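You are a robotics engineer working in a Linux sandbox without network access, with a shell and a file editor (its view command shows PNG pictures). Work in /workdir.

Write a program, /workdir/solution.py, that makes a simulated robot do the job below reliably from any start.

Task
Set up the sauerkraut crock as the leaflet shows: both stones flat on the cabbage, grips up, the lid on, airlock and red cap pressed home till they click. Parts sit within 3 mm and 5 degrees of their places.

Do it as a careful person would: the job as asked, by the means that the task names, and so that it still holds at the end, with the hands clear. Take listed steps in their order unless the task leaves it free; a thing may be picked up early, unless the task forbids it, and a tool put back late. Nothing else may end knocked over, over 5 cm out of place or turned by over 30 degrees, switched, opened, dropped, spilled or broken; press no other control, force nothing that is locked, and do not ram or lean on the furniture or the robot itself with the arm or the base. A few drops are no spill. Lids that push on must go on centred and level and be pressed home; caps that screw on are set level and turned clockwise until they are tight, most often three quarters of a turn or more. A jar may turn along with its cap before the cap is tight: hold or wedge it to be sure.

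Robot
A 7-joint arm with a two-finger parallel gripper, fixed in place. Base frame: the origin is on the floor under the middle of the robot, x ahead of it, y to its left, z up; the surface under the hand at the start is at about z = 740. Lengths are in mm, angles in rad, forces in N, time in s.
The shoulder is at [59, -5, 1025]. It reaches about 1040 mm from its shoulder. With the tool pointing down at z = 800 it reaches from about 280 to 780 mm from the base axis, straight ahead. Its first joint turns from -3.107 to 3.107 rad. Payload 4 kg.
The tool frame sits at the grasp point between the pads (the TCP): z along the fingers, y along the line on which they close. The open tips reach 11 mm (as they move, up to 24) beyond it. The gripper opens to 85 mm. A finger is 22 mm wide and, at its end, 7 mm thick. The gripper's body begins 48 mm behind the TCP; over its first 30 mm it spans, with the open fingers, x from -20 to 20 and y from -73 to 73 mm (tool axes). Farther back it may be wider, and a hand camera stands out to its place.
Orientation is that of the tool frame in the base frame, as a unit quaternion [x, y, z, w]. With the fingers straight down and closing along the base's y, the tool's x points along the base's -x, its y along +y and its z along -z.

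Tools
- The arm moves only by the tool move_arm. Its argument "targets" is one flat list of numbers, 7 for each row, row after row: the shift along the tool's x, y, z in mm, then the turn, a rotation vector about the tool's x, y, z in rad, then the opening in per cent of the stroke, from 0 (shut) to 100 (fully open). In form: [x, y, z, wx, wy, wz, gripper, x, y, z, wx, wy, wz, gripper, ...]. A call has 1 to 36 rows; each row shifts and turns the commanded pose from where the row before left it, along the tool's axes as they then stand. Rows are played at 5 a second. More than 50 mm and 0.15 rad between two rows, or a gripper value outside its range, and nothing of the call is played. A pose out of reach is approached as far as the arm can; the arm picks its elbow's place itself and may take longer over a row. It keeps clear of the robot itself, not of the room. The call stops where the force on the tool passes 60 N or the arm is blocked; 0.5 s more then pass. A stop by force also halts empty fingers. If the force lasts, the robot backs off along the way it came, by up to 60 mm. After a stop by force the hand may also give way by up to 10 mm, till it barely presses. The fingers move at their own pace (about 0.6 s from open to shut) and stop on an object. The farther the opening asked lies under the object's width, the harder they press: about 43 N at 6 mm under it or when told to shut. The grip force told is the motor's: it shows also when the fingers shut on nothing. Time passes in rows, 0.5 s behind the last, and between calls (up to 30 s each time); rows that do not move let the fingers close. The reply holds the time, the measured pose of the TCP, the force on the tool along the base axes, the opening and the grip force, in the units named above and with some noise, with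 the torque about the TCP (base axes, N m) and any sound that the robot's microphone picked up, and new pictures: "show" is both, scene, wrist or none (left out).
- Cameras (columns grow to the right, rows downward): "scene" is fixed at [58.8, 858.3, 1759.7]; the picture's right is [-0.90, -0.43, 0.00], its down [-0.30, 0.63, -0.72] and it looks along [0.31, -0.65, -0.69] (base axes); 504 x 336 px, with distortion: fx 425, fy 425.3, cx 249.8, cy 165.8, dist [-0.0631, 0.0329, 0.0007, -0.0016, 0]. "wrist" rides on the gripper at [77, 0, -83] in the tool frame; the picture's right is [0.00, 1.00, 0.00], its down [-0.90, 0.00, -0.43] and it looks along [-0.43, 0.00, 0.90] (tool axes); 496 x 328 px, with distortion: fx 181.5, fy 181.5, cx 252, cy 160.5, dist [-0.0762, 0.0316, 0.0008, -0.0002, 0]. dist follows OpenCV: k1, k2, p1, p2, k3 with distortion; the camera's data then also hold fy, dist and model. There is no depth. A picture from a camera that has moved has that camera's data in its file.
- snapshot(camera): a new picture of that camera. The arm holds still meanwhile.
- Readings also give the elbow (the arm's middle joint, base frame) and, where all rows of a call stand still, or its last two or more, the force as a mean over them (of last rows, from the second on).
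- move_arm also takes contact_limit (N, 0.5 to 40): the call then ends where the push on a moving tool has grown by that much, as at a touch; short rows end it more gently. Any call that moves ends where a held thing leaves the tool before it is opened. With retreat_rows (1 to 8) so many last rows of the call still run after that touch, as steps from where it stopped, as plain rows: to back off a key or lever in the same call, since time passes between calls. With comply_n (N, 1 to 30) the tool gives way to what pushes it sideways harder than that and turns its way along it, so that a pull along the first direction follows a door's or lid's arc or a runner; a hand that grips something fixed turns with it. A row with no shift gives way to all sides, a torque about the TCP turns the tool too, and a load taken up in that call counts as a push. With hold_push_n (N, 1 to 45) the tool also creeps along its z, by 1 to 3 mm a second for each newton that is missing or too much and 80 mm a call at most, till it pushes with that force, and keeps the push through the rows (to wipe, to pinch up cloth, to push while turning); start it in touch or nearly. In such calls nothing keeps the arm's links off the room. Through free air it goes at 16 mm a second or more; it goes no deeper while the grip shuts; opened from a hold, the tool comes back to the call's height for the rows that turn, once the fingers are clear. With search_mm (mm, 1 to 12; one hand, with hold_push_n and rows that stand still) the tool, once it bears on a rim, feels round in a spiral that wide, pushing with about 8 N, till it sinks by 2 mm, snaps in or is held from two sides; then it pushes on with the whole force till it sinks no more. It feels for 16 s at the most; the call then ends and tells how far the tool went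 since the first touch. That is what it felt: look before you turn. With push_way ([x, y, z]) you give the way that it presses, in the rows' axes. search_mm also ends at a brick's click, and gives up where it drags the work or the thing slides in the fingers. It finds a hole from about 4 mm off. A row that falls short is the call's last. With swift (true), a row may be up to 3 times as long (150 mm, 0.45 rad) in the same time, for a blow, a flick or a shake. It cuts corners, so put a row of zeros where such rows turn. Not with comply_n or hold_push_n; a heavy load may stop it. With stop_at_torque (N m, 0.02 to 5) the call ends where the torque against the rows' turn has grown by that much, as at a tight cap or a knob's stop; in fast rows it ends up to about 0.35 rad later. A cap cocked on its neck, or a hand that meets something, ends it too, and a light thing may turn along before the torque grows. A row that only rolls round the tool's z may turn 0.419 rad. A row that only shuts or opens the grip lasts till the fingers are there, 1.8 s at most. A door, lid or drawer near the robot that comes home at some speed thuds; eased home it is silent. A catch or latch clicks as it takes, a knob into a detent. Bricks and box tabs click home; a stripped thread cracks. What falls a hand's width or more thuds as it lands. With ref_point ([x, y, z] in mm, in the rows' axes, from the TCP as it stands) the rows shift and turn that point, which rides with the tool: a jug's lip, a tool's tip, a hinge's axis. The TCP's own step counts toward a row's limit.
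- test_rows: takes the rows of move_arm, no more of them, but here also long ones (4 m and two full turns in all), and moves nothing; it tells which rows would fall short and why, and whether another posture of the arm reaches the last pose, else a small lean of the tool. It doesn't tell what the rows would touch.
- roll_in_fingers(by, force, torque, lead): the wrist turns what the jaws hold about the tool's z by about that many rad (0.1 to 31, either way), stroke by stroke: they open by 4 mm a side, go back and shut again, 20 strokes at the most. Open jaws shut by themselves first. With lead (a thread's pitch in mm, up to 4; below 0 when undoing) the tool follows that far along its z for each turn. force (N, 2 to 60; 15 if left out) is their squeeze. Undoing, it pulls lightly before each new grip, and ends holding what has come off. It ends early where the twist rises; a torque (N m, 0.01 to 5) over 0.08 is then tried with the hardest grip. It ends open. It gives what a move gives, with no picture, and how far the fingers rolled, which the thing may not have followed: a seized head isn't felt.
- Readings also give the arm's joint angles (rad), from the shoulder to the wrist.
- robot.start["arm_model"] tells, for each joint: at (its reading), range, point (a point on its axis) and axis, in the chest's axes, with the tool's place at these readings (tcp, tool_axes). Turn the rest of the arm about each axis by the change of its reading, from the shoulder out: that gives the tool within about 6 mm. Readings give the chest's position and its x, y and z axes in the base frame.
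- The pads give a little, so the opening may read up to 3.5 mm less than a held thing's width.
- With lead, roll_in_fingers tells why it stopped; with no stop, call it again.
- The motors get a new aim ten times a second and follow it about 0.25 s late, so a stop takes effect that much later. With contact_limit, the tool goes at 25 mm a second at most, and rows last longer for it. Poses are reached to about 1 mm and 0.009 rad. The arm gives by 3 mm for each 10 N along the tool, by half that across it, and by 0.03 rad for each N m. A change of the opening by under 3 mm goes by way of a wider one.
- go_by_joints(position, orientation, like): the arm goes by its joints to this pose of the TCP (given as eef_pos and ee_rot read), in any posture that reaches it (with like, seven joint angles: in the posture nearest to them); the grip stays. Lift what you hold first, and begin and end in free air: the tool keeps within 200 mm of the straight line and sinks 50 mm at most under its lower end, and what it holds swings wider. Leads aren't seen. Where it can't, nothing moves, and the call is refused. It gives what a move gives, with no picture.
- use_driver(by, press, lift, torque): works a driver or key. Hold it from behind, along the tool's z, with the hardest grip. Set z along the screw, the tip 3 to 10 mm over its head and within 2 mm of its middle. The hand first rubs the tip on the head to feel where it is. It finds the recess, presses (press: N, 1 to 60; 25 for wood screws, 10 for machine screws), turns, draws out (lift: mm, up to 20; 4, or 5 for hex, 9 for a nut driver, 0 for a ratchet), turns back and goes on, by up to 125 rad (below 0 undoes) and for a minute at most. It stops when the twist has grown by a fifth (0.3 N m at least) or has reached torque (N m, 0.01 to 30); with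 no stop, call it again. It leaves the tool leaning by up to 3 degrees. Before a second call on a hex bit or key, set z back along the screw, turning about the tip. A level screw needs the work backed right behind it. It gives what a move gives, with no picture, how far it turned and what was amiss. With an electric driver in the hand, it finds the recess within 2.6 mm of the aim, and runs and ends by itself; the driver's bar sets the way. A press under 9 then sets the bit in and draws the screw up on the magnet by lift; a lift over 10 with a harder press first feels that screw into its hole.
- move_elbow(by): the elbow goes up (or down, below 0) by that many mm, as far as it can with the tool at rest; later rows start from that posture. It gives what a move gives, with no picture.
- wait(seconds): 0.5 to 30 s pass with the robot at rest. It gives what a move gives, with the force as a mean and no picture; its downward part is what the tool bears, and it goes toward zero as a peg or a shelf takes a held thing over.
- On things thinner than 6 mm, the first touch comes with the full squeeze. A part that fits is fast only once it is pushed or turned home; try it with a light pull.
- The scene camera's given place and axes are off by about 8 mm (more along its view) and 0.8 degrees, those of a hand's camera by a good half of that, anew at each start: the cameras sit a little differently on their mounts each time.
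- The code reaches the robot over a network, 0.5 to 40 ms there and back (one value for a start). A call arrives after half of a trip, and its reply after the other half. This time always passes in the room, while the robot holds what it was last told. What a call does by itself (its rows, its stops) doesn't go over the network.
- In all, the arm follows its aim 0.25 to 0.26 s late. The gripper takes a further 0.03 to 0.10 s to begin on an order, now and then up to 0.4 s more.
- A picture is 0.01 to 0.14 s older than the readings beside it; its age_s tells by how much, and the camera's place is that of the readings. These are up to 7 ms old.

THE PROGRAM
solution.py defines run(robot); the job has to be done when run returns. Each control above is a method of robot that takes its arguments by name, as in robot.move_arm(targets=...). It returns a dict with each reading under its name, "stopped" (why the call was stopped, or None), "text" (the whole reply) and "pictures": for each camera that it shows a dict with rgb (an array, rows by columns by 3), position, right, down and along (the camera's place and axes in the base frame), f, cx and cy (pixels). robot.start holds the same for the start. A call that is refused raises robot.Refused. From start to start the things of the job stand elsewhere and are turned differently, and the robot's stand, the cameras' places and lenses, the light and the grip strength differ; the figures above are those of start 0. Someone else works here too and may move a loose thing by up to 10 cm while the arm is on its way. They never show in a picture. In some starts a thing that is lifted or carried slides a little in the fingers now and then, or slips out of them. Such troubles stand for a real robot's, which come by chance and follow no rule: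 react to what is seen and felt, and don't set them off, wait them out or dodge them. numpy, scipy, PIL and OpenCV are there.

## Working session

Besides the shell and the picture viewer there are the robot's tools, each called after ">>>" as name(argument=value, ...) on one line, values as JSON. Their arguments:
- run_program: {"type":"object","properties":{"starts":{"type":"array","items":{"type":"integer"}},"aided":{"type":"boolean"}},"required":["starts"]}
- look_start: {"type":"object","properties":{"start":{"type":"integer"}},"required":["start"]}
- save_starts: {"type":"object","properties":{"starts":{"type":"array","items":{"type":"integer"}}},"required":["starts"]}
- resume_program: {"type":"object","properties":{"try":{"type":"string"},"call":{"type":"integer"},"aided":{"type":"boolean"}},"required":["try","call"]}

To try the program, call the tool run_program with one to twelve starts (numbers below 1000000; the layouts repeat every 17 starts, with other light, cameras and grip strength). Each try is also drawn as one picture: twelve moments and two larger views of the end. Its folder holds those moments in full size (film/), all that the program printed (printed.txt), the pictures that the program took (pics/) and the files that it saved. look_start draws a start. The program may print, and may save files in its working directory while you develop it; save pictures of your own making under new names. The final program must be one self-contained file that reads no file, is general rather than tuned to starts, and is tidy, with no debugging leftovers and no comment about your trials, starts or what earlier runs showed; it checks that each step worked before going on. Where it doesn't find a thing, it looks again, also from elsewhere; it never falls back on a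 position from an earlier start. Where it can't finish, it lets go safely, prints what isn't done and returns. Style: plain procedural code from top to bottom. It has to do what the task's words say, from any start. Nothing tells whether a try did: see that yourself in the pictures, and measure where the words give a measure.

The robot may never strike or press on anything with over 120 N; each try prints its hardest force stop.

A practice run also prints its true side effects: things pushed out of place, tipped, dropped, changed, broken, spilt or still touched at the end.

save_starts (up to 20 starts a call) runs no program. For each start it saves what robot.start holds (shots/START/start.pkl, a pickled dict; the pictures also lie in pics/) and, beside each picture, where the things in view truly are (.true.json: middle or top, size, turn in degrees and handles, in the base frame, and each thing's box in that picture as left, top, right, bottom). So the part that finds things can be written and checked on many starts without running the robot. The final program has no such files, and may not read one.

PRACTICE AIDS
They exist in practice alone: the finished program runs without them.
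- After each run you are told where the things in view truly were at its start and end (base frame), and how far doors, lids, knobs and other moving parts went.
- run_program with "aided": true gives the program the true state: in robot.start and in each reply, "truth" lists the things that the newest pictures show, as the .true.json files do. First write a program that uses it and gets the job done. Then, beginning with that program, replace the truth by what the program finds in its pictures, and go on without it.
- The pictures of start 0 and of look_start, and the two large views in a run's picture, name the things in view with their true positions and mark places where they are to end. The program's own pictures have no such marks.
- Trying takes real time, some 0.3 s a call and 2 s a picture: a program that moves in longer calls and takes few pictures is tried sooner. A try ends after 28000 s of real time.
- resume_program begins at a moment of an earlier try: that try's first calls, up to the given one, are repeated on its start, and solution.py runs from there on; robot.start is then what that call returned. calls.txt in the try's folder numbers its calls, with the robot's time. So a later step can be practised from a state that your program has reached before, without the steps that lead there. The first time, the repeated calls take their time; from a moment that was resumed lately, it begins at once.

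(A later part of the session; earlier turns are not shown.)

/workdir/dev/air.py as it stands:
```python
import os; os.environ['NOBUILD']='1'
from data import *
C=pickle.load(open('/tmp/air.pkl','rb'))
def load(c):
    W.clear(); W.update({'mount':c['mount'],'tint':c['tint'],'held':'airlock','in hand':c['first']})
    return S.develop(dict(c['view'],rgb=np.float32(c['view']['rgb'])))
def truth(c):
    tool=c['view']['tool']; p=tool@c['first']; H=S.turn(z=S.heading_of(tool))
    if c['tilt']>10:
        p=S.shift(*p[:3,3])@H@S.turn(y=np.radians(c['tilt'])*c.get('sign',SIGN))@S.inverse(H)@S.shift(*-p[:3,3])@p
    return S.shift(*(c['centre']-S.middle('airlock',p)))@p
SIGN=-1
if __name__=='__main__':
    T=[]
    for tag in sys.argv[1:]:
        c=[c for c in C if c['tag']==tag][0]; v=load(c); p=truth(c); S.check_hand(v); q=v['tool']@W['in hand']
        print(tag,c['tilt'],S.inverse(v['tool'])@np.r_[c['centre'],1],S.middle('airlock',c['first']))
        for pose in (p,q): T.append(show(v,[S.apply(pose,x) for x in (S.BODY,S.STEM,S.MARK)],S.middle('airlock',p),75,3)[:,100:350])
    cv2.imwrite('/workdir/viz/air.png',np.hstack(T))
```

```bash
cd /workdir && sed -n 420,960p solution.py
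```

```text
            break


def travel(goal):
    """Bring the tool to a pose in free air; tells whether it got there."""
    held = W["held"]
    for attempt in range(3):
        poses = route(goal, W["opening"])
        if poses is None:
            return False
        play(poses)
        distance, angle = apart(goal, W["tool"])
        if W["held"] != held:
            return False
        if distance < 4 and angle < 0.04:
            return True
        untangle(here=attempt == 0)
    return False


def beside(goal):
    """Whether the held part's foot stands beside where this tool pose would put it, and not right over it."""
    return np.linalg.norm(((goal - W["tool"]) @ W["in hand"])[:2, 3]) > 0.8


def trim(goal):
    """Move by what the measured tool lacks to a pose close by."""
    W["aim"] = W["tool"]
    play([raised(W["tool"], goal[2, 3] - W["tool"][2, 3]), goal])


def feel(goal, force, step=4.0):
    """Go straight toward a pose and stop at a touch; tells whether there was one."""
    start = W["aim"]
    if play([goal], step, contact_limit=force):
        return False
    way = (goal - start)[:3, 3]
    W["aim"] = blend(start, goal, (W["tool"] - start)[:3, 3] @ way / max(way @ way, 1))
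    return True


def rise(height):
    """Go straight up, and toward the shoulder only where the arm is too short for that."""
    return play([within_reach(raised(W["aim"], part * height)) for part in (0.1, 0.3, 0.6, 1)], 25)


# ---------------------------------------------------------------- pictures

# Where the hand camera sits in the tool frame, by design; calibrate() corrects it.
MOUNT = shift(77, 0, -83.3) @ turn(y=np.radians(-25.5)) @ turn(z=np.pi / 2)


def project(view, points):
    """Pixels of points given in the base frame."""
    local = apply(inverse(view["tool"] @ W["mount"]), points)
    x, y = (local[:, :2] / np.maximum(local[:, 2:], 1)).T
    k1, k2, p1, p2, k3 = view["dist"]
    r2 = np.minimum(x * x + y * y, 4)
    gain = 1 + r2 * (k1 + r2 * (k2 + r2 * k3))
    bent = np.column_stack([x * gain + 2 * p1 * x * y + p2 * (r2 + 2 * x * x),
                            y * gain + p1 * (r2 + 2 * y * y) + 2 * p2 * x * y])
    return bent * view["lens"][[0, 1], [0, 1]] + view["lens"][:2, 2]


def rays(view, pixels):
    """The camera's place and the unit directions in which it sees these pixels."""
    camera = view["tool"] @ W["mount"]
    flat = cv2.undistortPoints(np.float64(pixels)[:, None], view["lens"], view["dist"])[:, 0]
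    ways = np.column_stack([flat, np.ones(len(flat))]) @ camera[:3, :3].T
    return camera[:3, 3], ways / np.linalg.norm(ways, axis=1, keepdims=True)


def covered(view, clouds, margin):
    """The pixels that these convex shapes cover, widened by a margin."""
    mask = np.zeros(view["rgb"].shape[:2], np.uint8)
    for cloud in clouds:
        cv2.fillConvexPoly(mask, cv2.convexHull(np.int32(project(view, cloud).clip(-2000, 2000).round())), 1)
    return cv2.dilate(mask, np.ones((2 * margin + 1, 2 * margin + 1))) > 0


def hand_pixels(view):
    """The pixels that the robot's own fingers and palm cover."""
    boxes = [corners(box) for box in finger_boxes(view["opening"]) + [(-38, 38, 0, 38, -85, -59)]]
    return covered(view, [apply(view["tool"], box * (1, side, 1)) for box in boxes for side in (1, -1)], 2)


def between(image, low, high, soft):
    """1 where a value lies between the limits, fading to 0 over `soft` at each of them."""
    return np.clip(np.minimum(image - low, high - image) / soft + 0.5, 0, 1)


def table_colour(rgb):
    """The colour of the brightest third of a picture."""
    light = rgb.mean(2)
    return np.maximum(np.median(rgb[light >= np.percentile(light, 65)], 0), 1)


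def develop(view):
    """Balance a picture so that the table is white, and add its colour channels and colour classes."""
    rgb = view["rgb"] / (W["tint"] * table_colour(view["rgb"]).mean())
    light, red, warm = rgb.mean(2), rgb[..., 0] - rgb[..., 1], rgb[..., 0] - rgb[..., 2]
    view.update(light=light, dark=-light, red=red, warm=warm, cool=-3 * warm, hidden=hand_pixels(view))
    red, warm = red / (light + 0.02), warm / (light + 0.02)
    view.update(tan=red.clip(-0.05, 0.25), pink=red.clip(0, 0.7))
    view["is red"] = between(red, 0.8, 9, 0.3)
    view["is brown"] = between(red, 0.2, 0.9, 0.15) * between(light, -1, 0.45, 0.15)
    view["is tan"] = between(red, 0.07, 0.5, 0.06) * between(light, 0.25, 9, 0.12)
    view["is wood"] = view["is tan"] * between(warm, 0.38, 9, 0.4)
    view["is clear"] = between(red, -0.3, -0.02, 0.05) * between(light, 0.45, 9, 0.1)
    view["is white"] = between(warm, -0.2, 0.2, 0.05) * between(light, 0.5, 9, 0.1)
    return view


def look():
    """A picture from the hand, with the pose and the opening at which it was taken."""
    reply = note(W["robot"].move_arm(targets=[0.0] * 6 + [100 * W["asked"] / STROKE], show="wrist"))
    return make_view(reply["pictures"]["wrist"])


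def make_view(picture):
    """A developed picture together with its lens and the present readings."""
    lens = [[picture["f"], 0, picture["cx"]], [0, picture.get("fy", picture["f"]), picture["cy"]], [0, 0, 1]]
    return develop(dict(tool=W["tool"], opening=W["opening"], rgb=np.float32(picture["rgb"]), lens=np.array(lens),
                        dist=np.array(picture.get("dist", np.zeros(5)), float)))


def sample(image, pixels, order=1):
    return map_coordinates(image, np.moveaxis(pixels, -1, 0)[::-1], order=order, mode="nearest")


def in_sight(pixels, hidden):
    """Which pixels lie inside the picture and are not hidden."""
    height, width = hidden.shape
    inside = ((pixels > 3) & (pixels < (width - 4, height - 4))).all(-1)
    return inside & ~sample(hidden, pixels, 0)


# ---------------------------------------------------------------- fitting outlines

def silhouette(view, cloud):
    """Points about 2 pixels apart on a convex shape's outline, with their pixels and outward normals."""
    local = apply(inverse(view["tool"] @ W["mount"]), cloud)
    flat = local[:, :2] / np.maximum(local[:, 2:], 1) * view["lens"][0, 0]
    hull = cv2.convexHull(np.float32(flat), returnPoints=False)[:, 0]
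    hull = np.append(hull, hull[0])
    arc = np.append(0, np.cumsum(np.linalg.norm(np.diff(flat[hull], axis=0), axis=1)))
    stations = np.linspace(0, arc[-1], int(np.clip(arc[-1] / 2, 16, 240)), endpoint=False) + 0.01
    side = np.clip(np.searchsorted(arc, stations) - 1, 0, len(hull) - 2)
    way = cloud[hull[side + 1]] - cloud[hull[side]]
    points = cloud[hull[side]] + way * ((stations - arc[side]) / np.diff(arc)[side])[:, None]
    pixels = project(view, points)
    along = project(view, points + 0.01 * way) - pixels
    return points, pixels, along[:, ::-1] * (1, -1) / np.linalg.norm(along, axis=1, keepdims=True)


def edge_steps(view, channel, pixels, normals, reach):
    """How much the channel falls outward, in half pixels from -reach to reach across an outline.

    "any" takes a step of either sign, and "line" the height of a thin red line.
    """
    stations = np.arange(-reach - 1, reach + 1.01, 0.5)
    across = pixels[:, None] + stations[:, None] * normals[:, None]
    along = (normals[:, ::-1] * (1, -1))[:, None]

    def steps(image):
        profile = sum(sample(image, across + side * along) for side in (-1, 0, 1)) / 6
        return profile[:, :-4] + profile[:, 1:-3] - profile[:, 3:-1] - profile[:, 4:]

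    if channel == "line":
        return sum(sample(view["red"], across[:, 2:-2] + side * along) for side in (-1, 0, 1))
    if channel == "any":
        return np.sqrt(steps(view["light"]) ** 2 + steps(view["warm"]) ** 2)
    return steps(view[channel])


def edge_offsets(view, channel, pixels, normals, reach):
    """Where along each normal the nearest strong edge lies, and whether there is one."""
    steps = edge_steps(view, channel, pixels, normals, reach)
    stations = np.linspace(-reach, reach, steps.shape[1])
    peaks = (steps[:, 1:-1] > steps[:, :-2]) & (steps[:, 1:-1] >= steps[:, 2:])
    best = (peaks * steps[:, 1:-1] * np.exp(-0.5 * (stations[1:-1] / reach) ** 2)).argmax(1)
    rows = np.arange(len(best))
    before, peak, after = (steps[rows, best + k] for k in range(3))
    offsets = stations[best + 1] + 0.25 * (before - after) / np.minimum(before - 2 * peak + after, -1e-6)
    return offsets, peaks[rows, best] & (peak > 0.02)


def edge_points(view, outline, pose, reach):
    """The points of an outline that have an edge near, their pixels, normals and offsets, and the count in sight.

    An outline is a convex cloud, the channel in which it is bright, and clouds that hide parts of it.
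    """
    cloud, channel, screens = outline
    points, pixels, normals = silhouette(view, apply(pose, cloud))
    seen = in_sight(pixels, view["hidden"] | covered(view, [apply(pose, screen) for screen in screens], 1))
    if channel == "line":
        eye = (view["tool"] @ W["mount"])[:3, 3]
        seen &= ((points - apply(pose, cloud.mean(0))) * (eye - points)).sum(1) > 0
    offsets, found = edge_offsets(view, channel, pixels, normals, reach)
    return points[seen & found], pixels[seen & found], normals[seen & found], offsets[seen & found], seen.sum()


def fit(outlines, pose, views, pivot, leeway, reaches=(7, 4, 3, 2, 2)):
    """Move a pose until its outlines lie on the pictures' edges.

    `leeway` tells how far the pose may shift and turn along the axes of `pivot`.
    Returns the pose and the share of the visible outline that found its edge.
    """
    leeway = np.array(leeway, float)
    free = np.flatnonzero(leeway)
    nudges = [pivot @ shift(*step[:3]) @ turn(*step[3:]) @ inverse(pivot) for step in 1e-3 * np.eye(6)[free]]
    change, moved, share = np.zeros(6), pose, 0.0
    for reach in reaches:
        slopes, offsets, visible = [], [], 0
        for view, outline in itertools.product(views, outlines):
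            points, pixels, normals, offset, count = edge_points(view, outline, moved, reach)
            slopes.append(np.transpose([((project(view, apply(nudge, points)) - pixels) * normals).sum(1) * 1e3
                                        for nudge in nudges]))
            offsets.append(offset)
            visible += count
        slopes, offsets = np.vstack(slopes), np.concatenate(offsets)
        if len(offsets) < 10:
            return pose, 0.0
        step = np.zeros(len(free))
        for scale in np.linspace(0.6, 0.2, 8) * reach:
            weighted = slopes.T / (1 + ((offsets - slopes @ step) / scale) ** 2)
            step = np.linalg.solve(weighted @ slopes + np.diag(leeway[free] ** -2),
                                   weighted @ offsets - change[free] * leeway[free] ** -2)
        change[free] += step
        moved = pivot @ shift(*change[:3]) @ turn(*change[3:]) @ inverse(pivot) @ pose
        share = (np.abs(offsets - slopes @ step) < 1).sum() / visible
    return moved, share


def pad_outlines(opening):
    """The outlines of the two finger pads in the tool frame."""
    y, tip = opening / 2 - 0.3, tip_reach(opening) - 1
    pad = np.vstack([corners((-9.4, 9.4, y, y + 8, tip - 1, tip)),
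                     corners((-10.4, 10.4, y, y + 8, tip - 36, tip - 35))])
    screens = [corners((-13, 13, y + 6, y + 15, tip - 44, tip - 8)),
               corners((-16, 16, y - 4, y + 20, tip - 49, tip - 33))]
    return [(pad * (1, side, 1), "dark", [screen * (1, side, 1) for screen in screens]) for side in (1, -1)]


def calibrate(views):
    """Measure the camera's tint, and its place on the hand from where it shows the pads."""
    light = np.sort([view["light"] for view in views], 0)[-2:].mean(0)
    clean = dict(views[0], tool=np.eye(4), dark=-light, hidden=np.zeros(light.shape, bool))
    outlines = pad_outlines(np.mean([view["opening"] for view in views]))
    points, _, normals = map(np.vstack, zip(*(silhouette(clean, cloud) for cloud, _, _ in outlines)))
    tips = points[:, 2] > points[:, 2].max() - 9

    def contrast(offset):
        pixels = project(clean, points[tips] + offset)
        step = sample(light, pixels + 2 * normals[tips]) - sample(light, pixels - 2 * normals[tips])
        return np.minimum(step, 0.4).mean()

    rough = shift(*max(itertools.product(np.arange(-15, 15.1, 2), repeat=3), key=contrast))
    pose, share = fit(outlines, rough, [clean], W["mount"], (9, 9, 9, 0.002, 0.002, 0.01), (4, 3, 2, 2, 2))
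    if share > 0.5:
        W["mount"] = inverse(pose) @ W["mount"]
    W["pads"] = (clean, outlines)
    tint = np.median([table_colour(view["rgb"]) / table_colour(view["rgb"]).mean() for view in views], 0)
    W["tint"] = tint / tint.mean()
    for view in views:
        develop(view)


def refine_mount(sightings):
    """Adjust the camera's place on the hand, along with the things' places, till all pictures agree.

    A sighting is a list of pictures, a thing's outlines and its pose.
    """
    pads, outlines = W["pads"]
    edges = []
    for index, (views, outlines, pose) in enumerate([([pads], outlines, np.eye(4))] + sightings):
        for view, outline in itertools.product(views, outlines):
            points, pixels, normals, offsets, _ = edge_points(view, outline, pose, 3)
            edges.append((index, view, points, pixels + offsets[:, None] * normals, normals))

    def misfit(change):
        W["mount"] = MOUNT @ shift(*change[:3]) @ turn(*change[3:6] / 600)
        shifts = np.vstack([np.zeros(3), np.column_stack([change[6:].reshape(-1, 2), np.zeros(len(sightings))])])
        return np.concatenate([((project(view, points + shifts[index]) - pixels) * normals).sum(1)
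                               for index, view, points, pixels, normals in edges] + [change[:6] / 10])

    start = inverse(MOUNT) @ W["mount"]
    start = np.concatenate([start[:3, 3], 600 * rotvec(start), np.zeros(2 * len(sightings))])
    misfit(least_squares(misfit, start, loss="cauchy", f_scale=0.5, max_nfev=15).x)


# ---------------------------------------------------------------- the leaflet

def find_leaflet(views):
    """Points on the leaflet's sloping face, from marks that two pictures share."""
    sift, marks, points = cv2.SIFT_create(contrastThreshold=0.02), [], [np.zeros((0, 3))]
    for view in views:
        keys, codes = sift.detectAndCompute(np.uint8(np.clip(210 * view["light"], 0, 255)), np.uint8(~view["hidden"]))
        if len(keys) > 2:
            marks.append((*rays(view, [key.pt for key in keys]), codes))
    for (eye_a, ways_a, codes_a), (eye_b, ways_b, codes_b) in itertools.combinations(marks, 2):
        pairs = [(m.queryIdx, m.trainIdx) for m, n in cv2.BFMatcher().knnMatch(codes_a, codes_b, 2)
                 if m.distance < 0.8 * n.distance]
        for i, j in pairs:
            a, b = ways_a[i], ways_b[j]
            (s, t), *_ = np.linalg.lstsq(np.column_stack([a, -b]), eye_b - eye_a, rcond=None)
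            if a @ b < 0.985 and min(s, t) > 0 and np.linalg.norm(eye_a + s * a - eye_b - t * b) < 5:
                points.append([eye_a + s * a])
    points = np.vstack(points)
    points = points[(points[:, 2] > TABLE + 40) & (points[:, 2] < TABLE + LEAFLET[2])]
    width, depth, height = LEAFLET
    best = (0, None, None)
    for heading in W["bearing"] + np.radians(np.arange(-60, 60.1, 1)):
        local = apply(turn(z=-heading), points)
        foot = local[:, 0] - (local[:, 2] - TABLE) * depth / height
        near = np.abs(foot[:, None] - foot) < 6
        if len(near) and near.sum(1).max() > best[0]:
            on_face = near[near.sum(1).argmax()]
            best = (on_face.sum(), heading, np.median(foot[on_face]), *np.percentile(local[on_face, 1], (4, 96)))
    if best[0] < 12:
        return np.zeros((0, 3))
    _, heading, foot, right, left = best
    right, left = min(right - 20, left + 20 - width), max(left + 20, right - 20 + width)
    face = [(foot + depth * up, y, TABLE + height * up) for up in np.linspace(0, 1, 28)
            for y in np.arange(right, left + 6, 12)]
    return apply(turn(z=heading), face)


# ---------------------------------------------------------------- recognising things

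# The colour class of each shape, the height at which it shows best, and its number of headings.
LOOKS = {"crock": ("is brown", 122, 1), "lid": ("is brown", 11, 1), "cap": ("is red", 7, 1),
         "holder": ("is wood", 20, 36), "stone": ("is tan", 10, 36), "airlock": ("is clear", 15.5, 48)}
BAND = rings((74.7, 95.5), (74.1, 123), (72.4, 126.5))
HALF, TAN_HALF = (np.vstack([half_disc(58.5 + rim, 1.5 - rim, z) for z in (0.5, 16.9)]) for rim in (-0.2, 0.4))
RIM, KNOB, GROMMET = rings((73.2, 10.2), (73.2, 12.1)), rings((19.5, 20), (19.5, 36)), ring(10.5, 35.2)
BODY, STEM, MARK = rings((15.5, 22), (15.5, 84)), rings((4, 0), (4, 22)), ring(15.6, 52)
CAP = rings((17.6, 0), (18.65, 3), (18.65, 12.6))
BAR_TOP = corners((-20, 20, 19.3, 32.5, 35, 35.5))
BAND_UNDER_LID, BODY_ON_LID = BAND - (0, 0, SEAT["lid"][1]), BODY + (0, 0, SEAT["airlock"][1])
OUTLINES = {"crock": [(BAND, "dark", [])],
            "stone": [(TAN_HALF, "tan", [corners(BAR)])],
            "lid": [(RIM, "dark", [KNOB])],
            "cap": [(CAP, "pink", [])],
            "holder": [(corners(BOUNDS["holder"]), "tan", [])],
            "airlock": [(BODY, "cool", [STEM]), (STEM, "cool", [BODY]), (MARK, "line", [])]}
# The outlines by which the parts are measured on the crock.
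SEATED = {"stone": [(BAR_TOP, "light", [])],
          "lid": [(RIM, "dark", [BAND_UNDER_LID, BODY_ON_LID]), (GROMMET, "dark", [])],
          "airlock": [(BODY, "light", [])],
          "cap": [(CAP, "red", [])]}
# Where they show their colour there.
PATCH = {"lid": ring(45, 16), "airlock": rings((11, 45), (11, 65), (11, 84)), "cap": ring(11, 12.6)}
# The outlines by which they are measured between the fingers.
HELD = {"stone": [(HALF, "any", [corners(BAR)])],
        "lid": OUTLINES["lid"],
        "airlock": [(BODY, "cool", [STEM]), (BODY, "any", [STEM]), (STEM, "any", [BODY])] + 2 * [(MARK, "line", [])],
        "cap": [(CAP * (1.015, 1.015, 1), "red", [])]}


def distance_outside(shape, x, y):
    """How far points lie outside a shape seen from above, with the thing's middle at the origin."""
    if shape == "stone":
        return np.maximum(np.hypot(x, y + 30) - 58, -28.5 - y)
    if shape == "holder":
        return np.maximum(abs(x), abs(y)) - 35
    if shape == "airlock":
        return np.minimum(np.maximum(abs(x + 11) - 31, abs(y) - 15.5), np.maximum(abs(x - 30) - 12, abs(y) - 5))
    if shape == "crock":
        return abs(np.hypot(x, y) - 68) - 7
    return np.hypot(x, y) - BOUNDS[shape][1]


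def from_above(views, channel, grid):
    """A colour class at a grid of points, as the mean over the pictures that show them."""
    total, count = 0.006, 0.02
    for view in views:
        pixels = project(view, grid.reshape(-1, 3))
        seen = in_sight(pixels, view["hidden"])
        total, count = total + seen * sample(view[channel], pixels), count + seen
    return np.float32(total / count).reshape(grid.shape[:2])


def level_grid(centre, reach, cell, z):
    """A square grid of points at the height z."""
    steps = np.arange(-int(reach / cell), int(reach / cell) + 1) * cell
    return np.dstack(np.broadcast_arrays(centre[0] + steps, centre[1] + steps[:, None], z))


def scan(shape, views, centre, reach, floor=TABLE):
    """A score up to 1, and the pose near `centre` at which a shape and its colour fit best."""
    channel, height, count = LOOKS[shape]
    cell, size = 2.0 if reach < 300 else 3.0, 90 if count == 1 else 70
    grid = level_grid(centre, reach + size, cell, floor + height)
    plan = from_above(views, channel, grid)
    away = np.linalg.norm(grid[..., :2] - centre[:2], axis=2)
    allowed = (away <= reach) & (grid[..., :2] @ W["table"][:, :2].T + W["table"][:, 2] < 0).all(2)
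    best = (-1.0, None)
    for angle in headings(count):
        x, y, _ = np.moveaxis(apply(turn(z=-angle), level_grid((0, 0), size, cell, 0)), 2, 0)
        outside = distance_outside(shape, x, y)
        inner, outer = outside < 0, (outside > 1.5) & (outside < 11)
        scores = cv2.filter2D(plan, -1, inner / inner.sum() - outer / outer.sum()) - 0.05 * away / max(reach, 100)
        scores[~allowed] = -1
        if scores.max() > best[0]:
            x, y, _ = grid.reshape(-1, 3)[scores.argmax()]
            best = (scores.max(), resting(shape, x, y, angle, floor))
    return best


def screened(view, clouds):
    """The picture with the pixels of these convex shapes taken as hidden."""
    camera = view["tool"] @ W["mount"]
    ahead = [cloud[apply(inverse(camera), cloud)[:, 2] > 20] for cloud in clouds]
    return dict(view, hidden=view["hidden"] | covered(view, [cloud for cloud in ahead if len(cloud) > 2], 2))


def find_table(views):
    """The edges of the table top, as rows a, b, c with a x + b y + c below 0 inside."""
    grid = level_grid(from_polar(W["bearing"], 500, 0), 700, 10, TABLE)
    white = cv2.erode(np.uint8(from_above(views, "is white", grid) > 0.6), np.ones((3, 3)))
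    _, labels, stats, _ = cv2.connectedComponentsWithStats(white)
    return ConvexHull(grid[labels == 1 + stats[1:, cv2.CC_STAT_AREA].argmax(), :2]).equations


def stacked():
    """The crock and the parts that rest in or on it."""
    return {"crock"} | {name for name, pose in W["things"].items() if pose[2, 3] > TABLE + 45 and name != W["held"]}


def without_others(name, views):
    """The pictures without the held part and, for a thing on the table, without all other things."""
    clouds = {other: apply(pose, SKIN[KIND[other]]) for other, pose in W["things"].items()
              if other not in (name, W["held"])}
    # The red cap shows well in front of the crock's pale foot.
    if name == "cap" and "crock" in clouds:
        clouds["crock"] = clouds["crock"][clouds["crock"][:, 2] > TABLE + 70]
    clouds = [] if name in stacked() else [*clouds.values(), W["leaflet"]]
    if W["held"]:
        return [screened(view, clouds + [apply(view["tool"] @ W["in hand"], SKIN[KIND[W["held"]]])]) for view in views]
    return [screened(view, clouds) for view in views]


def values_at(views, channel, points):
    """A channel's mean at these points, over the pictures that show most of them; else nan."""
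    values = []
    for view in views:
        pixels = project(view, points)
        seen = in_sight(pixels, view["hidden"])
        if seen.mean() > 0.5:
            values.append(sample(view[channel], pixels[seen]).mean())
    return np.mean(values) if values else np.nan


def stem_evidence(pose, views):
    """How well an airlock lies this way round: its stem shows, and the water at that end is bluer."""
    stem = [values_at(views, "is clear", apply(pose, [(0, y, z) for z in range(2, 13)])) for y in (-8, -2, 2, 8)]
    halves = [values_at(views, "cool", apply(pose, [(0, y, z + dz) for y in range(-9, 10, 3) for dz in (-4, 0, 4)]))
              for z in (34, 72)]
    return np.nan_to_num(np.dot((-1, 1, 1, -1), stem), nan=0.1) + 5 * np.nan_to_num(halves[0] - halves[1])


def open_side_up(pose, views):
    """Whether the cap shows its dark inside."""
    inside, edge = (values_at(views, "red", apply(pose, ring(radius, 12.6))) for radius in (12.5, 16.8))
    return inside < 0.75 * edge


def settle(name, starts, outlines, views, leeway=5.0, least_share=0.35):
    """The best fit of a resting thing's place and heading from these starts; None where none fits."""
    fits = []
    for pose in starts:
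        centre = middle(name, pose)
        turns = KIND[name] in ("stone", "holder") or not level(pose)
        nearest = min(np.linalg.norm((view["tool"] @ W["mount"])[:3, 3] - centre) for view in views)
        reach = int(np.clip(200 * leeway / nearest, 3, 8))
        freedom = (leeway, leeway, 0, 0, 0, 0.1 * turns)
        fits.append(fit(outlines, pose, views, shift(*centre), freedom, (reach, reach, 3, 2, 2)))
    pose, share = max(fits, key=lambda option: option[1])
    return pose if share > least_share else None


def detect(name, views, centre, reach):
    """The pose of a thing on the table; None where it isn't seen."""
    kind, views = KIND[name], without_others(name, views)
    if kind == "cap" and name in W["things"] and not level(W["things"][name]):
        pose = settle(name, [W["things"][name]], OUTLINES[kind], views, 3, 0.7)
        if pose is not None:
            return pose
    score, pose = scan(kind, views, centre, reach)
    if score < 0.2:
        return None
    starts = [pose, pose @ shift(z=106) @ turn(x=np.pi)] if kind == "airlock" else [pose]
    if name in W["things"] and np.linalg.norm(middle(name, pose) - centre) < 15:
        starts.append(W["things"][name])
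    pose = settle(name, starts, OUTLINES[kind], views, least_share=0.75 if kind == "cap" else 0.35)
    # A cap that fits badly lying flat may stand on its edge.
    if pose is None and kind == "cap":
        x, y, _ = scan(kind, views, starts[0][:3, 3], 30, TABLE + 12)[1][:3, 3]
        starts += [shift(x, y, TABLE) @ turn(z=angle / 2) @ ON_EDGE for angle in headings(10)]
        pose = settle(name, starts, OUTLINES[kind], views)
    if pose is not None and kind == "airlock":
        known = W["things"][name][:3, 2] if reach <= 10 else np.zeros(3)
        pose = max(pose, pose @ shift(z=104) @ turn(x=np.pi),
                   key=lambda option: stem_evidence(option, views) + known @ option[:3, 2])
        pose = settle(name, [pose], OUTLINES[kind], views, 3)
    if pose is not None and kind == "cap":
        W["cap upside down"] = level(pose) and open_side_up(pose, views)
    return pose


def find_things(views, names):
    """Look for these things anywhere on the table."""
    for name in names:
        pose = detect(name, views, from_polar(W["bearing"], 520, 0), 520)
        if pose is not None:
            W["things"][name] = pose
        if name == "crock" and not len(W["leaflet"]):
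            W["leaflet"] = find_leaflet(without_others("lid", views))


def follow_crock(views, reach):
    """Find the crock again, open or closed, and move along what it bears; tells whether it is there."""
    old = W["things"]["crock"]
    if "lid" in stacked():
        score, pose = scan("lid", views, old[:3, 3], reach, TABLE + SEAT["lid"][1])
        outline = np.vstack([BAND, RIM + (0, 0, SEAT["lid"][1])])
    else:
        (score, pose), outline = scan("crock", views, old[:3, 3], reach), BAND
    if score <= 0.15:
        return False
    starts = [shift(*pose[:2, 3], TABLE)]
    if apart(starts[0], old)[0] < 25:
        starts.append(old)
    pose = settle("crock", starts, [(outline, "dark", [])], views)
    if pose is None:
        return False
    for name in stacked():
        W["things"][name] = shift(*(pose - old)[:3, 3]) @ W["things"][name]
    return True
```

```bash
cd /workdir && sed -n 960,1535p solution.py
```

```text
def stone_in_crock(name, views):
    """The pose of a stone on the cabbage, by its colour and its bright grip; None where there is none."""
    poses = [seat_pose(name, angle) @ shift(x, y)
             for angle in headings(72) for x in (-4, 0, 4) for y in range(-24, 5, 3)]
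    for other in stacked() - {name, "crock"}:
        poses = [pose for pose in poses if np.linalg.norm(middle(name, pose) - middle(other, W["things"][other])) > 40]
    spots = ([(x, y, 36) for x in range(-16, 17, 8) for y in (22, 26, 30)],
             [(x, y, 36) for x in range(-16, 17, 8) for y in (14, 38)] + [(-26, 26, 36), (26, 26, 36)],
             half_disc(44, 8, 17)[::3])
    grip, around, body = (from_above(views, channel, np.array([apply(pose, points) for pose in poses])).mean(1)
                          for channel, points in zip(("light", "light", "is tan"), spots))
    scores = grip - around + 0.3 * body
    if scores.max() <= 0.3:
        return None
    starts = [poses[scores.argmax()]]
    if apart(starts[0], W["things"][name])[1] < 0.3:
        starts.append(W["things"][name])
    return settle(name, starts, SEATED["stone"], views, 3)


def part_on_crock(name, views):
    """The pose of the lid, the airlock or the cap in its place; None where it isn't there."""
    pose = W["things"][name]
    if values_at(views, LOOKS[name][0], apply(pose, PATCH[name])) < 0.2:
        return None
    return settle(name, [pose], SEATED[name], views, 2, 0.5)


def likenesses(name, pose):
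    """The poses that can't be told from this one: a round part looks the same at every heading."""
    if name == "cap" and not level(pose):
        return [pose @ flip @ turn(z=angle) for flip in (shift(), shift(z=13) @ turn(x=np.pi)) for angle in headings(2)]
    return [pose @ turn(z=angle) for angle in headings(24 if name not in MATE and level(pose) else 1)]


def relocate(name, views, reach=130):
    """Measure a thing again, on the table or on the crock; tells whether it is there."""
    old, kind = W["things"][name], KIND[name]
    if name in stacked():
        views = without_others(name, views)
        if not follow_crock(views, reach):
            return False
        if name == "crock":
            return True
        pose = stone_in_crock(name, views) if kind == "stone" else part_on_crock(name, views)
    else:
        pose = detect(name, views, middle(name, old), reach)
    if pose is not None:
        W["things"][name] = min(likenesses(name, pose), key=lambda like: apart(like, old)[1])
    return pose is not None


def check_hand(view):
    """Measure how the held part sits between the fingers, where it may have slid or swung."""
    name, tool = W["held"], view["tool"]
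    old, outlines = tool @ W["in hand"], HELD[KIND[name]]
    pivot = shift(*apply(tool, (0, 0, 15))) @ turn(z=heading_of(tool))
    swings = [pivot @ turn(y=angle) @ inverse(pivot) @ old for angle in (0, -0.13, 0.13, -0.26, 0.26)]
    starts = [raised(pose, height) for pose in swings for height in (0, -6, 6)] + [raised(old, -12), raised(old, 12)]
    starts += [tool @ shift(z=depth) @ W["in hand"] for depth in (-7, 7)]
    leeway = (0.25 if name in MATE else 1.5, 0.2, 4, 0, 0.03, 0)

    def merit(option):
        pose, share = option
        return share - np.dot((0.006, 0.25), apart(pivot, pose @ inverse(old) @ pivot))

    pose, share = max((fit(outlines, start, [view], pivot, leeway, (5, 4, 3, 2, 2)) for start in starts), key=merit)
    unmoved = fit(outlines, old, [view], tool, (0.1, 0.1, 0.1, 0, 0, 0), (2,))[1]
    if share > max(unmoved + 0.15, 0.5) and np.linalg.norm(apply(pose - old, SKIN[KIND[name]]), axis=1).max() > 2:
        W["in hand"] = shift(y=(inverse(tool) @ (old - pose))[1, 3]) @ inverse(tool) @ pose


# ---------------------------------------------------------------- choosing grips

def pinch(point, floor, heading, lean, width):
    """The tool pose whose pads close on a point while their lowest corner stays at `floor`."""
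    z = floor + tip_reach(width) * np.cos(lean) + 11 * abs(np.sin(lean))
    back = (z - point[2]) * np.tan(lean)
    return tool_pose((point[0] - back * np.cos(heading), point[1] - back * np.sin(heading), z), heading, lean)


def grips(name):
    """The ways to hold a part. `final` marks those with which it can go into its place."""
    found = []

    def add(pose, width, price, final=True):
        for room, extra in ((26, 0), (14, 0.4), (6, 1.5)):
            opening = min(width + room, STROKE)
            found.append(dict(pose=pose, width=width, opening=opening, price=price + extra, final=final))

    if KIND[name] == "stone":
        for side, lean in itertools.product(range(4), np.radians([0, 12, 24, 34])):
            width = 41 if side % 2 else 14
            add(pinch((0, 25.9, 29), 20.5, side * np.pi / 2, lean, width), width, 1.5 * (side % 2) + 5 * lean ** 2)
    elif name == "airlock":
        for along, lean in itertools.product((50, 60), np.radians([45, 38, 52])):
            price = (along - 50) / 10 + 4 * abs(lean - np.pi / 4)
            add(inverse(LYING) @ pinch((42 - along, 0, 15.5), 2.5, 0, lean, 31), 31, price)
        for along, side, lean in itertools.product((52, 36, 70), (0, np.pi), np.radians([0, 15, 30, 45, -15])):
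            price = abs(along - 52) / 20 + abs(lean)
            add(inverse(LYING) @ pinch((42 - along, 0, 15.5), 3, side, lean, 31), 31, price, final=False)
        for side, lean in itertools.product((-np.pi / 2, np.pi / 2), np.radians([0, 12, 24, 36])):
            add(inverse(LYING) @ pinch((-11, 0, 27), 21.5, side, lean, 62), 62, 3 + 2 * lean, final=False)
    else:
        height, floor, width = (29, 21.5, 39) if name == "lid" else (7.5, 2.0, 37.5)
        for lean in np.radians([0, 6, 11, 20, 30]):
            add(pinch((0, 0, height), floor, 0, lean, width), width, 12 * (lean - 0.15) ** 2)
        for lean, higher in itertools.product(np.radians([-42, -24, -12, 40, 48]), (0, 3)):
            price = 12 * (lean - 0.15) ** 2 + higher / 3
            add(pinch((0, 0, height), floor + higher, 0, lean, width), width, price, final=False)
    return found


def seat_pose(name, heading):
    """A part's pose in its place, on the thing below it as last seen."""
    below, height = SEAT[name]
    return shift(*apply(W["things"][below], (0, 0, height))) @ turn(z=heading)


def seat_headings(name):
    """The headings that a part may have in its place. A stone has to face the one that is in already."""
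    if KIND[name] != "stone":
        return headings(24)
    if MATE[name] in stacked():
        x, y, _ = W["things"][MATE[name]][:3, 0]
        return [np.arctan2(-y, -x)]
    return [W["split"] + np.pi * (name == "second stone")]


def best_pick(name, pose, grip, points):
    """Price and pose (among its likenesses) for taking a part with this grip."""
    options = []
    for like in likenesses(name, pose):
        tool = like @ grip["pose"]
        twist = abs(wrap(heading_of(tool) - polar(tool[:3, 3])[0]))
        options.append((grip["price"] + 0.2 * twist + strain(tool, grip["opening"], points), like))
    return min(options, key=lambda option: option[0])


def seat_prices(name, grip_pose, width, angles):
    """The price of setting a part into its place at each of these headings."""
    points = obstacles(name, *(["airlock"] if name == "cap" else ["lid"] if name == "lid" else []))
    prices = []
    for angle in angles:
        tool = seat_pose(name, angle) @ grip_pose
        twist = abs(wrap(heading_of(tool) - polar(tool[:3, 3])[0]))
        prices.append(0.2 * twist + strain(tool, width + 10, points, HOVER + 10))
    return np.array(prices)


def final_grips(name, pose, angles):
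    """Grips that take the part from `pose` to its place, each with its price for every heading."""
    points = obstacles(name)
    options, known = [], {}
    for grip in grips(name):
        price, like = best_pick(name, pose, grip, points) if grip["final"] else (np.inf, None)
        if np.isfinite(price):
            key = grip["pose"].tobytes()
            if key not in known:
                known[key] = seat_prices(name, grip["pose"], grip["width"], angles)
            options.append((price + known[key], dict(grip, like=like)))
    return options


def choose_split():
    """The heading of the line between the stones that suits the grips on both of them best."""
    angles = headings(24)
    options = ([prices for prices, _ in final_grips(name, W["things"][name], angles)] for name in MATE)
    first, second = (np.min([np.full(24, 50.0)] + prices, 0) for prices in options)
    W["split"] = angles[np.argmin(first + np.roll(second, 12))]


def direct_grip(name, pose):
    """The cheapest grip that takes the part from `pose` to its place, and its price."""
    options = [(prices.min(), grip) for prices, grip in final_grips(name, pose, seat_headings(name))]
    return min(options, key=lambda option: option[0], default=(np.inf, None))


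def free_spots(name):
    """Open places on the table among the things, the nearest first."""
    here = middle(name, W["things"][name])[:2]
    points = obstacles(name)[:, :2]
    size = np.ptp(SKIN[KIND[name]], axis=0).max() / 2
    spots = []
    for offset in itertools.product(range(-450, 451, 30), repeat=2):
        spot = here + offset
        inside = (W["work area"] @ (*spot, 1)).max() < 40 and (W["table"] @ (*spot, 1)).max() < -100
        if inside and 430 < polar(spot)[1] < 640:
            room = np.linalg.norm(points - spot, axis=1).min() - size
            if room > 15:
                spots.append((np.hypot(*offset) + 6 * max(60 - room, 0), spot))
    return [spot for _, spot in sorted(spots, key=lambda option: option[0])]


def detour_grip(name):
    """A grip and a spot to lay the part down on first, where it can't go straight to its place."""
    points = obstacles(name)
    picks = [(*best_pick(name, W["things"][name], grip, points), grip) for grip in grips(name)]
    picks = sorted((option for option in picks if np.isfinite(option[0])), key=lambda option: option[0])[:8]
    best = (np.inf, None)
    for spot in free_spots(name)[:24:4] if picks else []:
        for angle in polar(spot)[0] + headings(8):
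            pose = resting(KIND[name], *spot, angle)
            onward = direct_grip(name, pose)[0]
            for price, like, grip in picks if np.isfinite(onward) else []:
                price += onward + strain(pose @ grip["pose"], grip["width"] + 20, points)
                if price < best[0]:
                    best = (price, dict(grip, like=like, detour=pose))
        if best[0] < picks[0][0] + 3:
            break
    return best


def choose_grip(name):
    """The best grip on a part where it lies, with a detour if need be; None where there is none."""
    price, grip = direct_grip(name, W["things"][name])
    if price > 5.5:
        other_price, other = detour_grip(name)
        if other_price + 1 < price:
            return other
    return grip if np.isfinite(price) else None


def quarter_turns(spot, heading):
    """For each of the two quarter turns that bring a cap over: the grip, and the cap's middle before and after."""
    flat, on_edge = (shift(*spot, TABLE + height) @ turn(z=heading) for height in (6.5, 18.75))
    first, second = (tool_pose(corner, 0, np.radians(48)) @ shift(11 * side, 0, -tip_reach(37.5))
                     for corner, side in (((0, 0, -5), 1), ((5, 0, 0), -1)))
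    return [(first, flat, on_edge), (second, on_edge, flat)]


def turning_place():
    """A spot and a heading with room for the hand to lean to both sides over the cap."""
    points, best = obstacles("cap"), (np.inf, None)
    for spot in free_spots("cap")[:60:4]:
        for heading in polar(spot)[0] + headings(12):
            grip, flat, _ = quarter_turns(spot, heading)[0]
            tools = [flat @ turn(y=angle) @ grip for angle in np.linspace(0, np.pi / 2, 5)]
            if least_gap(tools, 50, points) > 10:
                price = sum(strain(tool, 50, points, 40) for tool in tools[::2])
                best = min(best, (price, (spot, heading)), key=lambda option: option[0])
        if best[0] < 0.5:
            break
    return best[1]


# ---------------------------------------------------------------- looking round

def overlook(bearing, radius, lean=0.5, z=1060):
    """A list with a picture down on the table from this place; empty where the hand can't go there."""
    lean = min(lean, (radius - 245) / HAND)
    if not travel(within_reach(tool_pose(from_polar(min(bearing, MAST_SIDE), radius, z), bearing, lean))):
        return []
    if not W["held"] and W["asked"] < STROKE:
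        fingers(STROKE)
    return [look()]


def look_round(bearing):
    """Pictures of the table from six places about this bearing."""
    stations = ((0, 450, 0.5), (0.55, 450, 0.5), (0.35, 620, 0.75),
                (0, 620, 0.75), (-0.35, 620, 0.75), (-0.55, 450, 0.5))
    return [view for side, radius, lean in stations for view in overlook(bearing + side, radius, lean)]


def survey():
    """Look over the table where the scene camera points, and find everything."""
    scene = W["robot"].start["pictures"]["scene"]
    aim = scene["position"] + scene["along"] * (TABLE - scene["position"][2]) / scene["along"][2]
    W["bearing"] = polar(aim)[0]
    fingers(STROKE)
    untangle(here=False)
    views = []
    for side in (0, 0.45, -0.45):
        views += look_round(W["bearing"] + side)
        if len(views) < 3:
            continue
        calibrate(views)
        W["table"] = find_table(views)
        find_things(views, [name for name in KIND if name not in W["things"]])
        if len(W["things"]) == len(KIND):
            break
    for _ in range(2 if W["things"] else 0):
        refine_mount([(without_others(name, views), OUTLINES[KIND[name]], pose)
                      for name, pose in W["things"].items() if name not in ("airlock", "holder")])
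        for name, pose in W["things"].items():
            better = settle(name, [pose], OUTLINES[KIND[name]], without_others(name, views))
            W["things"][name] = pose if better is None else better


def search(name):
    """Look for a thing from above where it should be, then from its sides, then everywhere."""
    crock, (x, y, _) = W["things"]["crock"], middle(name, W["things"][name])
    bearing, radius = polar(crock[:3, 3] if name in stacked() else (x, y))
    views = []
    for side, back, z in ((0, 28, highest(stacked()) + 80), (0.25, 140, 1060), (-0.25, 140, 1060)):
        new = overlook(bearing + side, np.clip(radius - back, 330, 720), z=z)
        # A single slanting picture can't tell a flat cap from one on its edge.
        if new and (name != "cap" or name in stacked()) and relocate(name, new, 160):
            return True
        views += new
    if views and relocate(name, views, 160):
        return True
    if name in SEAT and name not in W["seated"]:
        if views and np.hypot(x - crock[0, 3], y - crock[1, 3]) < 130:
            W["things"][name] = seat_pose(name, 0)
            if relocate(name, views):
                return True
        W["things"][name] = resting(KIND[name], x, y, 0)
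    for side in (0, 0.45, -0.45):
        views = look_round(W["bearing"] + side)
        if views and relocate(name, views, 700):
            return True
    return False


# ---------------------------------------------------------------- picking up and laying down

def approach(name):
    """Put the open fingers round a part, following it if it gets moved. Returns the grip or None."""
    for _ in range(7):
        grip = choose_grip(name)
        if grip is None:
            return None
        W["things"][name] = grip["like"]
        fingers(grip["opening"])
        if not travel(raised(grip["like"] @ grip["pose"], HOVER)):
            return None
        if not relocate(name, [look()]):
            if not search(name):
                return None
            continue
        distance, angle = apart(W["things"][name] @ grip["pose"], grip["like"] @ grip["pose"])
        if distance > 12 or angle > 0.15:
            continue
        tool = W["things"][name] @ grip["pose"]
        play([raised(tool, HOVER - 15)])
        if lower(tool, 5, 4, 0) < 3 and (name in stacked() or relocate(name, [look()], 10)):
            distance, angle = apart(W["things"][name] @ grip["pose"], W["tool"])
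            if distance < 3.5 and angle < 0.1:
                return grip
        rise(HOVER)
        if not relocate(name, [look()]) and not search(name):
            return None
    return None


def grasp(name, width):
    """Shut the fingers; tells whether they hold something of this width."""
    fingers(0)
    W["width"] = width
    W["held"] = name if abs(W["opening"] - width) < 4 else None
    return bool(W["held"])


def pick(name):
    """Take a part and lift it. Returns the grip, or None where the hand is still empty."""
    grip = approach(name)
    if grip is None:
        return None
    slack = inverse(W["tool"]) @ W["things"][name] @ grip["pose"]
    W["in hand"] = shift(slack[0, 3], 0, slack[2, 3]) @ turn(y=rotvec(slack)[1]) @ inverse(grip["pose"])
    W["seated"].discard(name)
    if not grasp(name, grip["width"]):
        fingers(grip["opening"])
    rise(HOVER)
    return grip if W["held"] else None


def let_go(room):
    """Open the fingers so much wider than the held part, and lift them clear."""
    name, W["held"] = W["held"], None
    if name:
        W["things"][name] = W["tool"] @ W["in hand"]
        fingers(W["width"] + room)
    rise(HOVER)


def lower(goal, force, step, beyond=14):
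    """Feel down to a pose and beyond; a stop on the way is tried twice. Returns the height over the pose."""
    for _ in range(2):
        feel(raised(goal, -beyond), force, step)
        if W["tool"][2, 3] - goal[2, 3] < 3:
            break
    return W["tool"][2, 3] - goal[2, 3]


def hover(goal):
    """Carry the held part to a tool pose and take a picture. Returns it, or None where that fails."""
    view = look() if W["held"] and travel(goal) else None
    if view is None or not W["held"]:
        return None
    # Seen from above, a lying airlock shows too little of its height and slope.
    if level(W["tool"] @ W["in hand"]):
        check_hand(view)
    return view


def set_down(pose):
    """Bring the held part down on the table at this pose; tells whether it stands there."""
    if not hover(raised(pose @ inverse(W["in hand"]), 45)):
        return False
    tool = pose @ inverse(W["in hand"])
    play([raised(tool, 25)])
    if lower(tool, 3, 2) < 12:
        return bool(W["held"])
    rise(HOVER)
    return False


def put_aside():
    """Lay the held part on a free spot, or else on what is under it."""
    name, points = W["held"], obstacles(W["held"])
    poses = [resting(KIND[name], *spot, angle) for spot in free_spots(name)[:24:6] for angle in headings(12)]
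    poses.sort(key=lambda pose: strain(pose @ inverse(W["in hand"]), W["width"] + 20, points))
    if not any(set_down(pose) for pose in poses[:4]) and W["held"]:
        lower(raised(W["aim"], TABLE + 20 - W["aim"][2, 3]), 3, 4)
    let_go(20)


def turn_cap_over():
    """Set the held cap down and bring its open side down, taking it anew for each quarter turn."""
    place = turning_place()
    if place is None or not set_down(resting("cap", *place[0], place[1])):
        return
    tips = shift(z=tip_reach(37.5))
    for grip, before, after in quarter_turns(*place):
        W["held"], W["things"]["cap"] = None, resting("cap", *place[0], 0)
        fingers(49)
        swing = [raised(blend(W["aim"] @ tips, before @ grip @ tips, share), 5) @ inverse(tips)
                 for share in np.linspace(0, 1, 24)]
        play(swing)
        lower(before @ grip, 5, 2, 0)
        if not grasp("cap", 37.5):
            fingers(49)
            break
        W["in hand"] = inverse(after @ turn(y=np.pi / 2) @ grip) @ W["things"]["cap"]
        lifted = raised(before, TABLE + 32 - before[2, 3])
        play([lifted @ turn(y=angle) @ grip for angle in np.linspace(0, np.pi / 2, 16)], 8)
        if not W["held"]:
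            break
        lower(after @ turn(y=np.pi / 2) @ grip, 2.5, 1.5, 4)
    let_go(12)


# ---------------------------------------------------------------- putting in place

def seat_tool(name, heading):
    """The tool pose at which the held part sits in its place."""
    return seat_pose(name, heading) @ inverse(W["in hand"])


def line_up(name):
    """Hover with the held part, measuring it and its seat. Returns the tool pose that seats it."""
    below = SEAT[name][0]
    back, height = {"stone": (35, 80), "lid": (65, 60), "airlock": (0, 45), "cap": (35, 35)}[KIND[name]]
    for _ in range(5):
        angles, crock = seat_headings(name), W["things"]["crock"]
        heading = angles[np.argmin(seat_prices(name, inverse(W["in hand"]), W["width"], angles))]
        goal = seat_tool(name, heading)
        way = heading_of(goal)
        view = hover(within_reach(shift(-back * np.cos(way), -back * np.sin(way), height) @ goal))
        if not view or not (relocate(below, [view]) or search(below)):
            return None
        if MATE.get(name) in stacked() and apart(crock, W["things"]["crock"])[0] > 5:
            if not search(MATE[name]):
                return None
            continue
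        distance, angle = apart(goal, seat_tool(name, heading))
        if distance < 8 and angle < 0.08:
            return seat_tool(name, heading)
    return None


def press(force):
    """Push the held part down, then take the load off again."""
    feel(raised(W["aim"], -force - 5), force, 1)
    play([raised(W["aim"], W["tool"][2, 3] - W["aim"][2, 3])])


def bed_in(name, goal):
    """Finish seating a part that touches near its place: a stone is set true, the others are pressed home."""
    if name in MATE:
        for _ in range(5):
            if W["held"] and beside(goal):
                trim(raised(goal, W["tool"][2, 3] + 3 - goal[2, 3]))
                lower(goal, 4, 2)
    else:
        for force in (10,) if name == "lid" else (12, 20, 30):
            if W["held"] and name not in W["seated"]:
                press(force)
    # The airlock and the cap count as seated only by their click.
    if W["held"] and name not in ("airlock", "cap"):
        W["seated"].add(name)


def insert(name):
    """Lower the held part till it is felt to sit in its place, feeling round where it stops high."""
    entry, force, step, slack = {"stone": (62, 4, 3, 9), "lid": (26, 5, 2, 4),
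                                 "airlock": (32, 3, 1.2, 12), "cap": (20, 2.5, 0.8, 6)}[KIND[name]]
    for ahead, aside in ((0, 0), (0, 0), (2, 0), (-2, 0), (0, 2), (0, -2), (4, 0), (-4, 0)):
        goal = line_up(name)
        if goal is None:
            return
        goal = shift(*apply(turn(z=heading_of(goal)), (ahead, aside, 0))) @ goal
        berth = goal @ W["in hand"] @ shift(y=2 * (MATE.get(name) in stacked())) @ inverse(W["in hand"])
        if not W["held"] or not travel(raised(berth, entry)):
            return
        for _ in range(2):
            if beside(berth):
                trim(raised(berth, entry))
        if -12.5 < lower(berth, force, step) < slack:
            bed_in(name, goal)
        if name in W["seated"] or not W["held"]:
            return
        rise(entry)


def in_place(name):
    """Whether a part was felt to seat and was last seen where it belongs."""
    if name not in W["seated"] or name not in stacked():
        return False
    distance, angle = apart(W["things"][name], seat_pose(name, seat_headings(name)[0]))
    return name not in MATE or distance < 2.2 and (angle < 0.06 or MATE[name] not in stacked())


def move(name):
    """Take a part and bring it one step on: into its place, or else to where it can be taken better."""
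    grip = pick(name)
    if grip is None:
        return
    if name == "cap" and W["cap upside down"]:
        turn_cap_over()
    elif "detour" in grip:
        if set_down(grip["detour"]):
            let_go(20)
    else:
        insert(name)
        if name in W["seated"] or not W["held"]:
            let_go(11 if name in MATE else 26)
        if name in W["seated"]:
            (x, y, _), (cos, sin, _) = W["things"][name][:3, 3], W["things"][name][:3, 0]
            W["things"][name] = shift(x, y, seat_pose(name, 0)[2, 3]) @ turn(z=np.arctan2(sin, cos))
    if W["held"]:
        put_aside()


def set_in_place(name):
    """Get one part into its place, starting over wherever a step fails."""
    for attempt in range(14):
        if (attempt or name in W["seated"]) and not search(name) or in_place(name):
            break
        move(name)
    return in_place(name)


def run(robot):
    """Find everything, put the parts in place in the leaflet's order, and report."""
    W.update({"robot": robot, "things": {}, "leaflet": np.zeros((0, 3)), "held": None, "seated": set(),
              "asked": STROKE, "tint": np.ones(3), "mount": MOUNT})
    note(robot.start)
    W["aim"] = W["tool"]
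    survey()
    if {"crock", *MATE} <= set(W["things"]):
        places = [middle(name, pose)[:2] for name, pose in W["things"].items()]
        W["work area"] = ConvexHull(places, qhull_options="QJ").equations
        choose_split()
        # One stone can nudge the other, so both are looked at again before the lid hides them.
        for name in (*MATE, *SEAT):
            if name not in W["things"] or not set_in_place(name):
                break
    overlook(W["bearing"], 480)
    undone = [name for name in SEAT if not in_place(name)]
    print("Not in place: " + ", ".join(undone) if undone else "The crock is set up.")
```

```bash
cd /workdir && cat dev/air2.py
```

```text
from air import *
from multiprocessing import Pool
VAR={}
RIDGE='''
_es=edge_steps
def edge_steps(view, channel, pixels, normals, reach):
    if channel!="line": return _es(view, channel, pixels, normals, reach)
    stations = np.arange(-reach - 1.5, reach + 1.51, 0.5)
    across = pixels[:, None] + stations[:, None] * normals[:, None]
    along = (normals[:, ::-1] * (1, -1))[:, None]
    p=sum(sample(view["light"], across + side * along) for side in (-1, 0, 1))/3
    return np.minimum(p[:,:-6],p[:,6:])-p[:,3:-3]
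'''
SHAPE='''
B2=rings((13,22),(15.4,24.5),(15.4,84)); S2=rings((2.3,0),(4,3),(4,22))
HELD["airlock"]=[(B2,"cool",[S2]),(B2,"any",[S2]),(S2,"any",[B2])]+2*[(MARK,"line",[])]
'''
SHAPE2='''
B2=rings((13,22),(15.4,24.5),(15.4,84)); S2=rings((2.3,0),(4,3),(4,22))
HELD["airlock"]=[(B2,"any",[S2]),(S2,"any",[B2]),(S2,"any",[B2])]+2*[(MARK,"line",[])]
'''
DIM='''
B2=rings((13.7,21.5),(16,24),(16,84)); S2=rings((2.8,-0.8),(4.5,2.5),(4.5,22)); M2=ring(16,51.8)
'''
A1='''
HELD["airlock"]=[(B2,"cool",[S2]),(B2,"any",[S2]),(S2,"any",[B2])]+2*[(M2,"line",[])]
'''
A2='''
HELD["airlock"]=[(B2,"any",[S2]),(S2,"any",[B2]),(M2,"line",[])]
'''
A3='''
HELD["airlock"]=[(B2,"any",[S2])]+2*[(S2,"any",[B2]),(M2,"line",[])]
'''
A4='''
HELD["airlock"]=[(B2,"any",[S2]),(S2,"any",[B2]),(MARK,"line",[])]
'''
A5='''
HELD["airlock"]=[(B2,"any",[S2])]+2*[(S2,"any",[B2])]
'''
A6='''
HELD["airlock"]=[(B2,"any",[S2])]+2*[(S2,"any",[B2]),(MARK,"line",[])]
'''
A7='''
HELD["airlock"]=[(B2,"any",[S2]),(MARK,"line",[])]+2*[(S2,"any",[B2])]
'''
A8='''
HELD["airlock"]=[(B2,"any",[S2]),(M2,"line",[])]+2*[(S2,"any",[B2])]
'''
OPEN='''
_ch=check_hand
def check_hand(view): _ch(dict(view,hidden=view["hidden"]&False))
'''
for k in os.environ.get('V','').split('+'):
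    if k: exec(globals()[k],S.__dict__)
if os.environ.get('X'): exec(os.environ['X'],S.__dict__)
def one(i):
    c=C[i]; v=load(c); tool=v['tool']; p=truth(c); H=S.turn(z=S.heading_of(tool)); rng=np.random.default_rng(i); R=[]
    piv=S.shift(*S.apply(tool,(0,0,15)))@H
    for k in range(3):
        b=p if c['tilt']>10 or np.linalg.norm(S.middle('airlock',tool@c['first'])-c['centre'])>2 else tool@c['first']
        if k: b=S.shift(*H[:3,:3]@(rng.uniform(-4,4),0,rng.uniform(0,7)))@piv@S.turn(y=rng.uniform(-.28,.28))@S.inverse(piv)@p
        W['in hand']=S.inverse(tool)@b; S.check_hand(v); q=tool@W['in hand']
        d=H[:3,:3].T@(q-p)[:3,3]; a=np.degrees(S.rotvec(S.inverse(H)@q@S.inverse(p)@H)[1])
        R.append((c['tag'],min(k,1),np.r_[d[0],d[2],a]))
    return R
if __name__=='__main__':
    cv2.setNumThreads(1)
    R=sum(Pool(2).map(one,range(len(C)),1),[])
    for k in (0,1):
        Q=[r for r in R if r[1]==k]; D=np.array([r[2] for r in Q]); bad=abs(D[:,0])>2.2
        print(os.environ.get('V'),k,'n',len(Q),'tip err mean',D[~bad].mean(0),'sd',D[~bad].std(0),'BAD',bad.sum(),[(r[0],r[2].round().tolist()) for r,b in zip(Q,bad) if b][:int(os.environ.get('N',4))])
```

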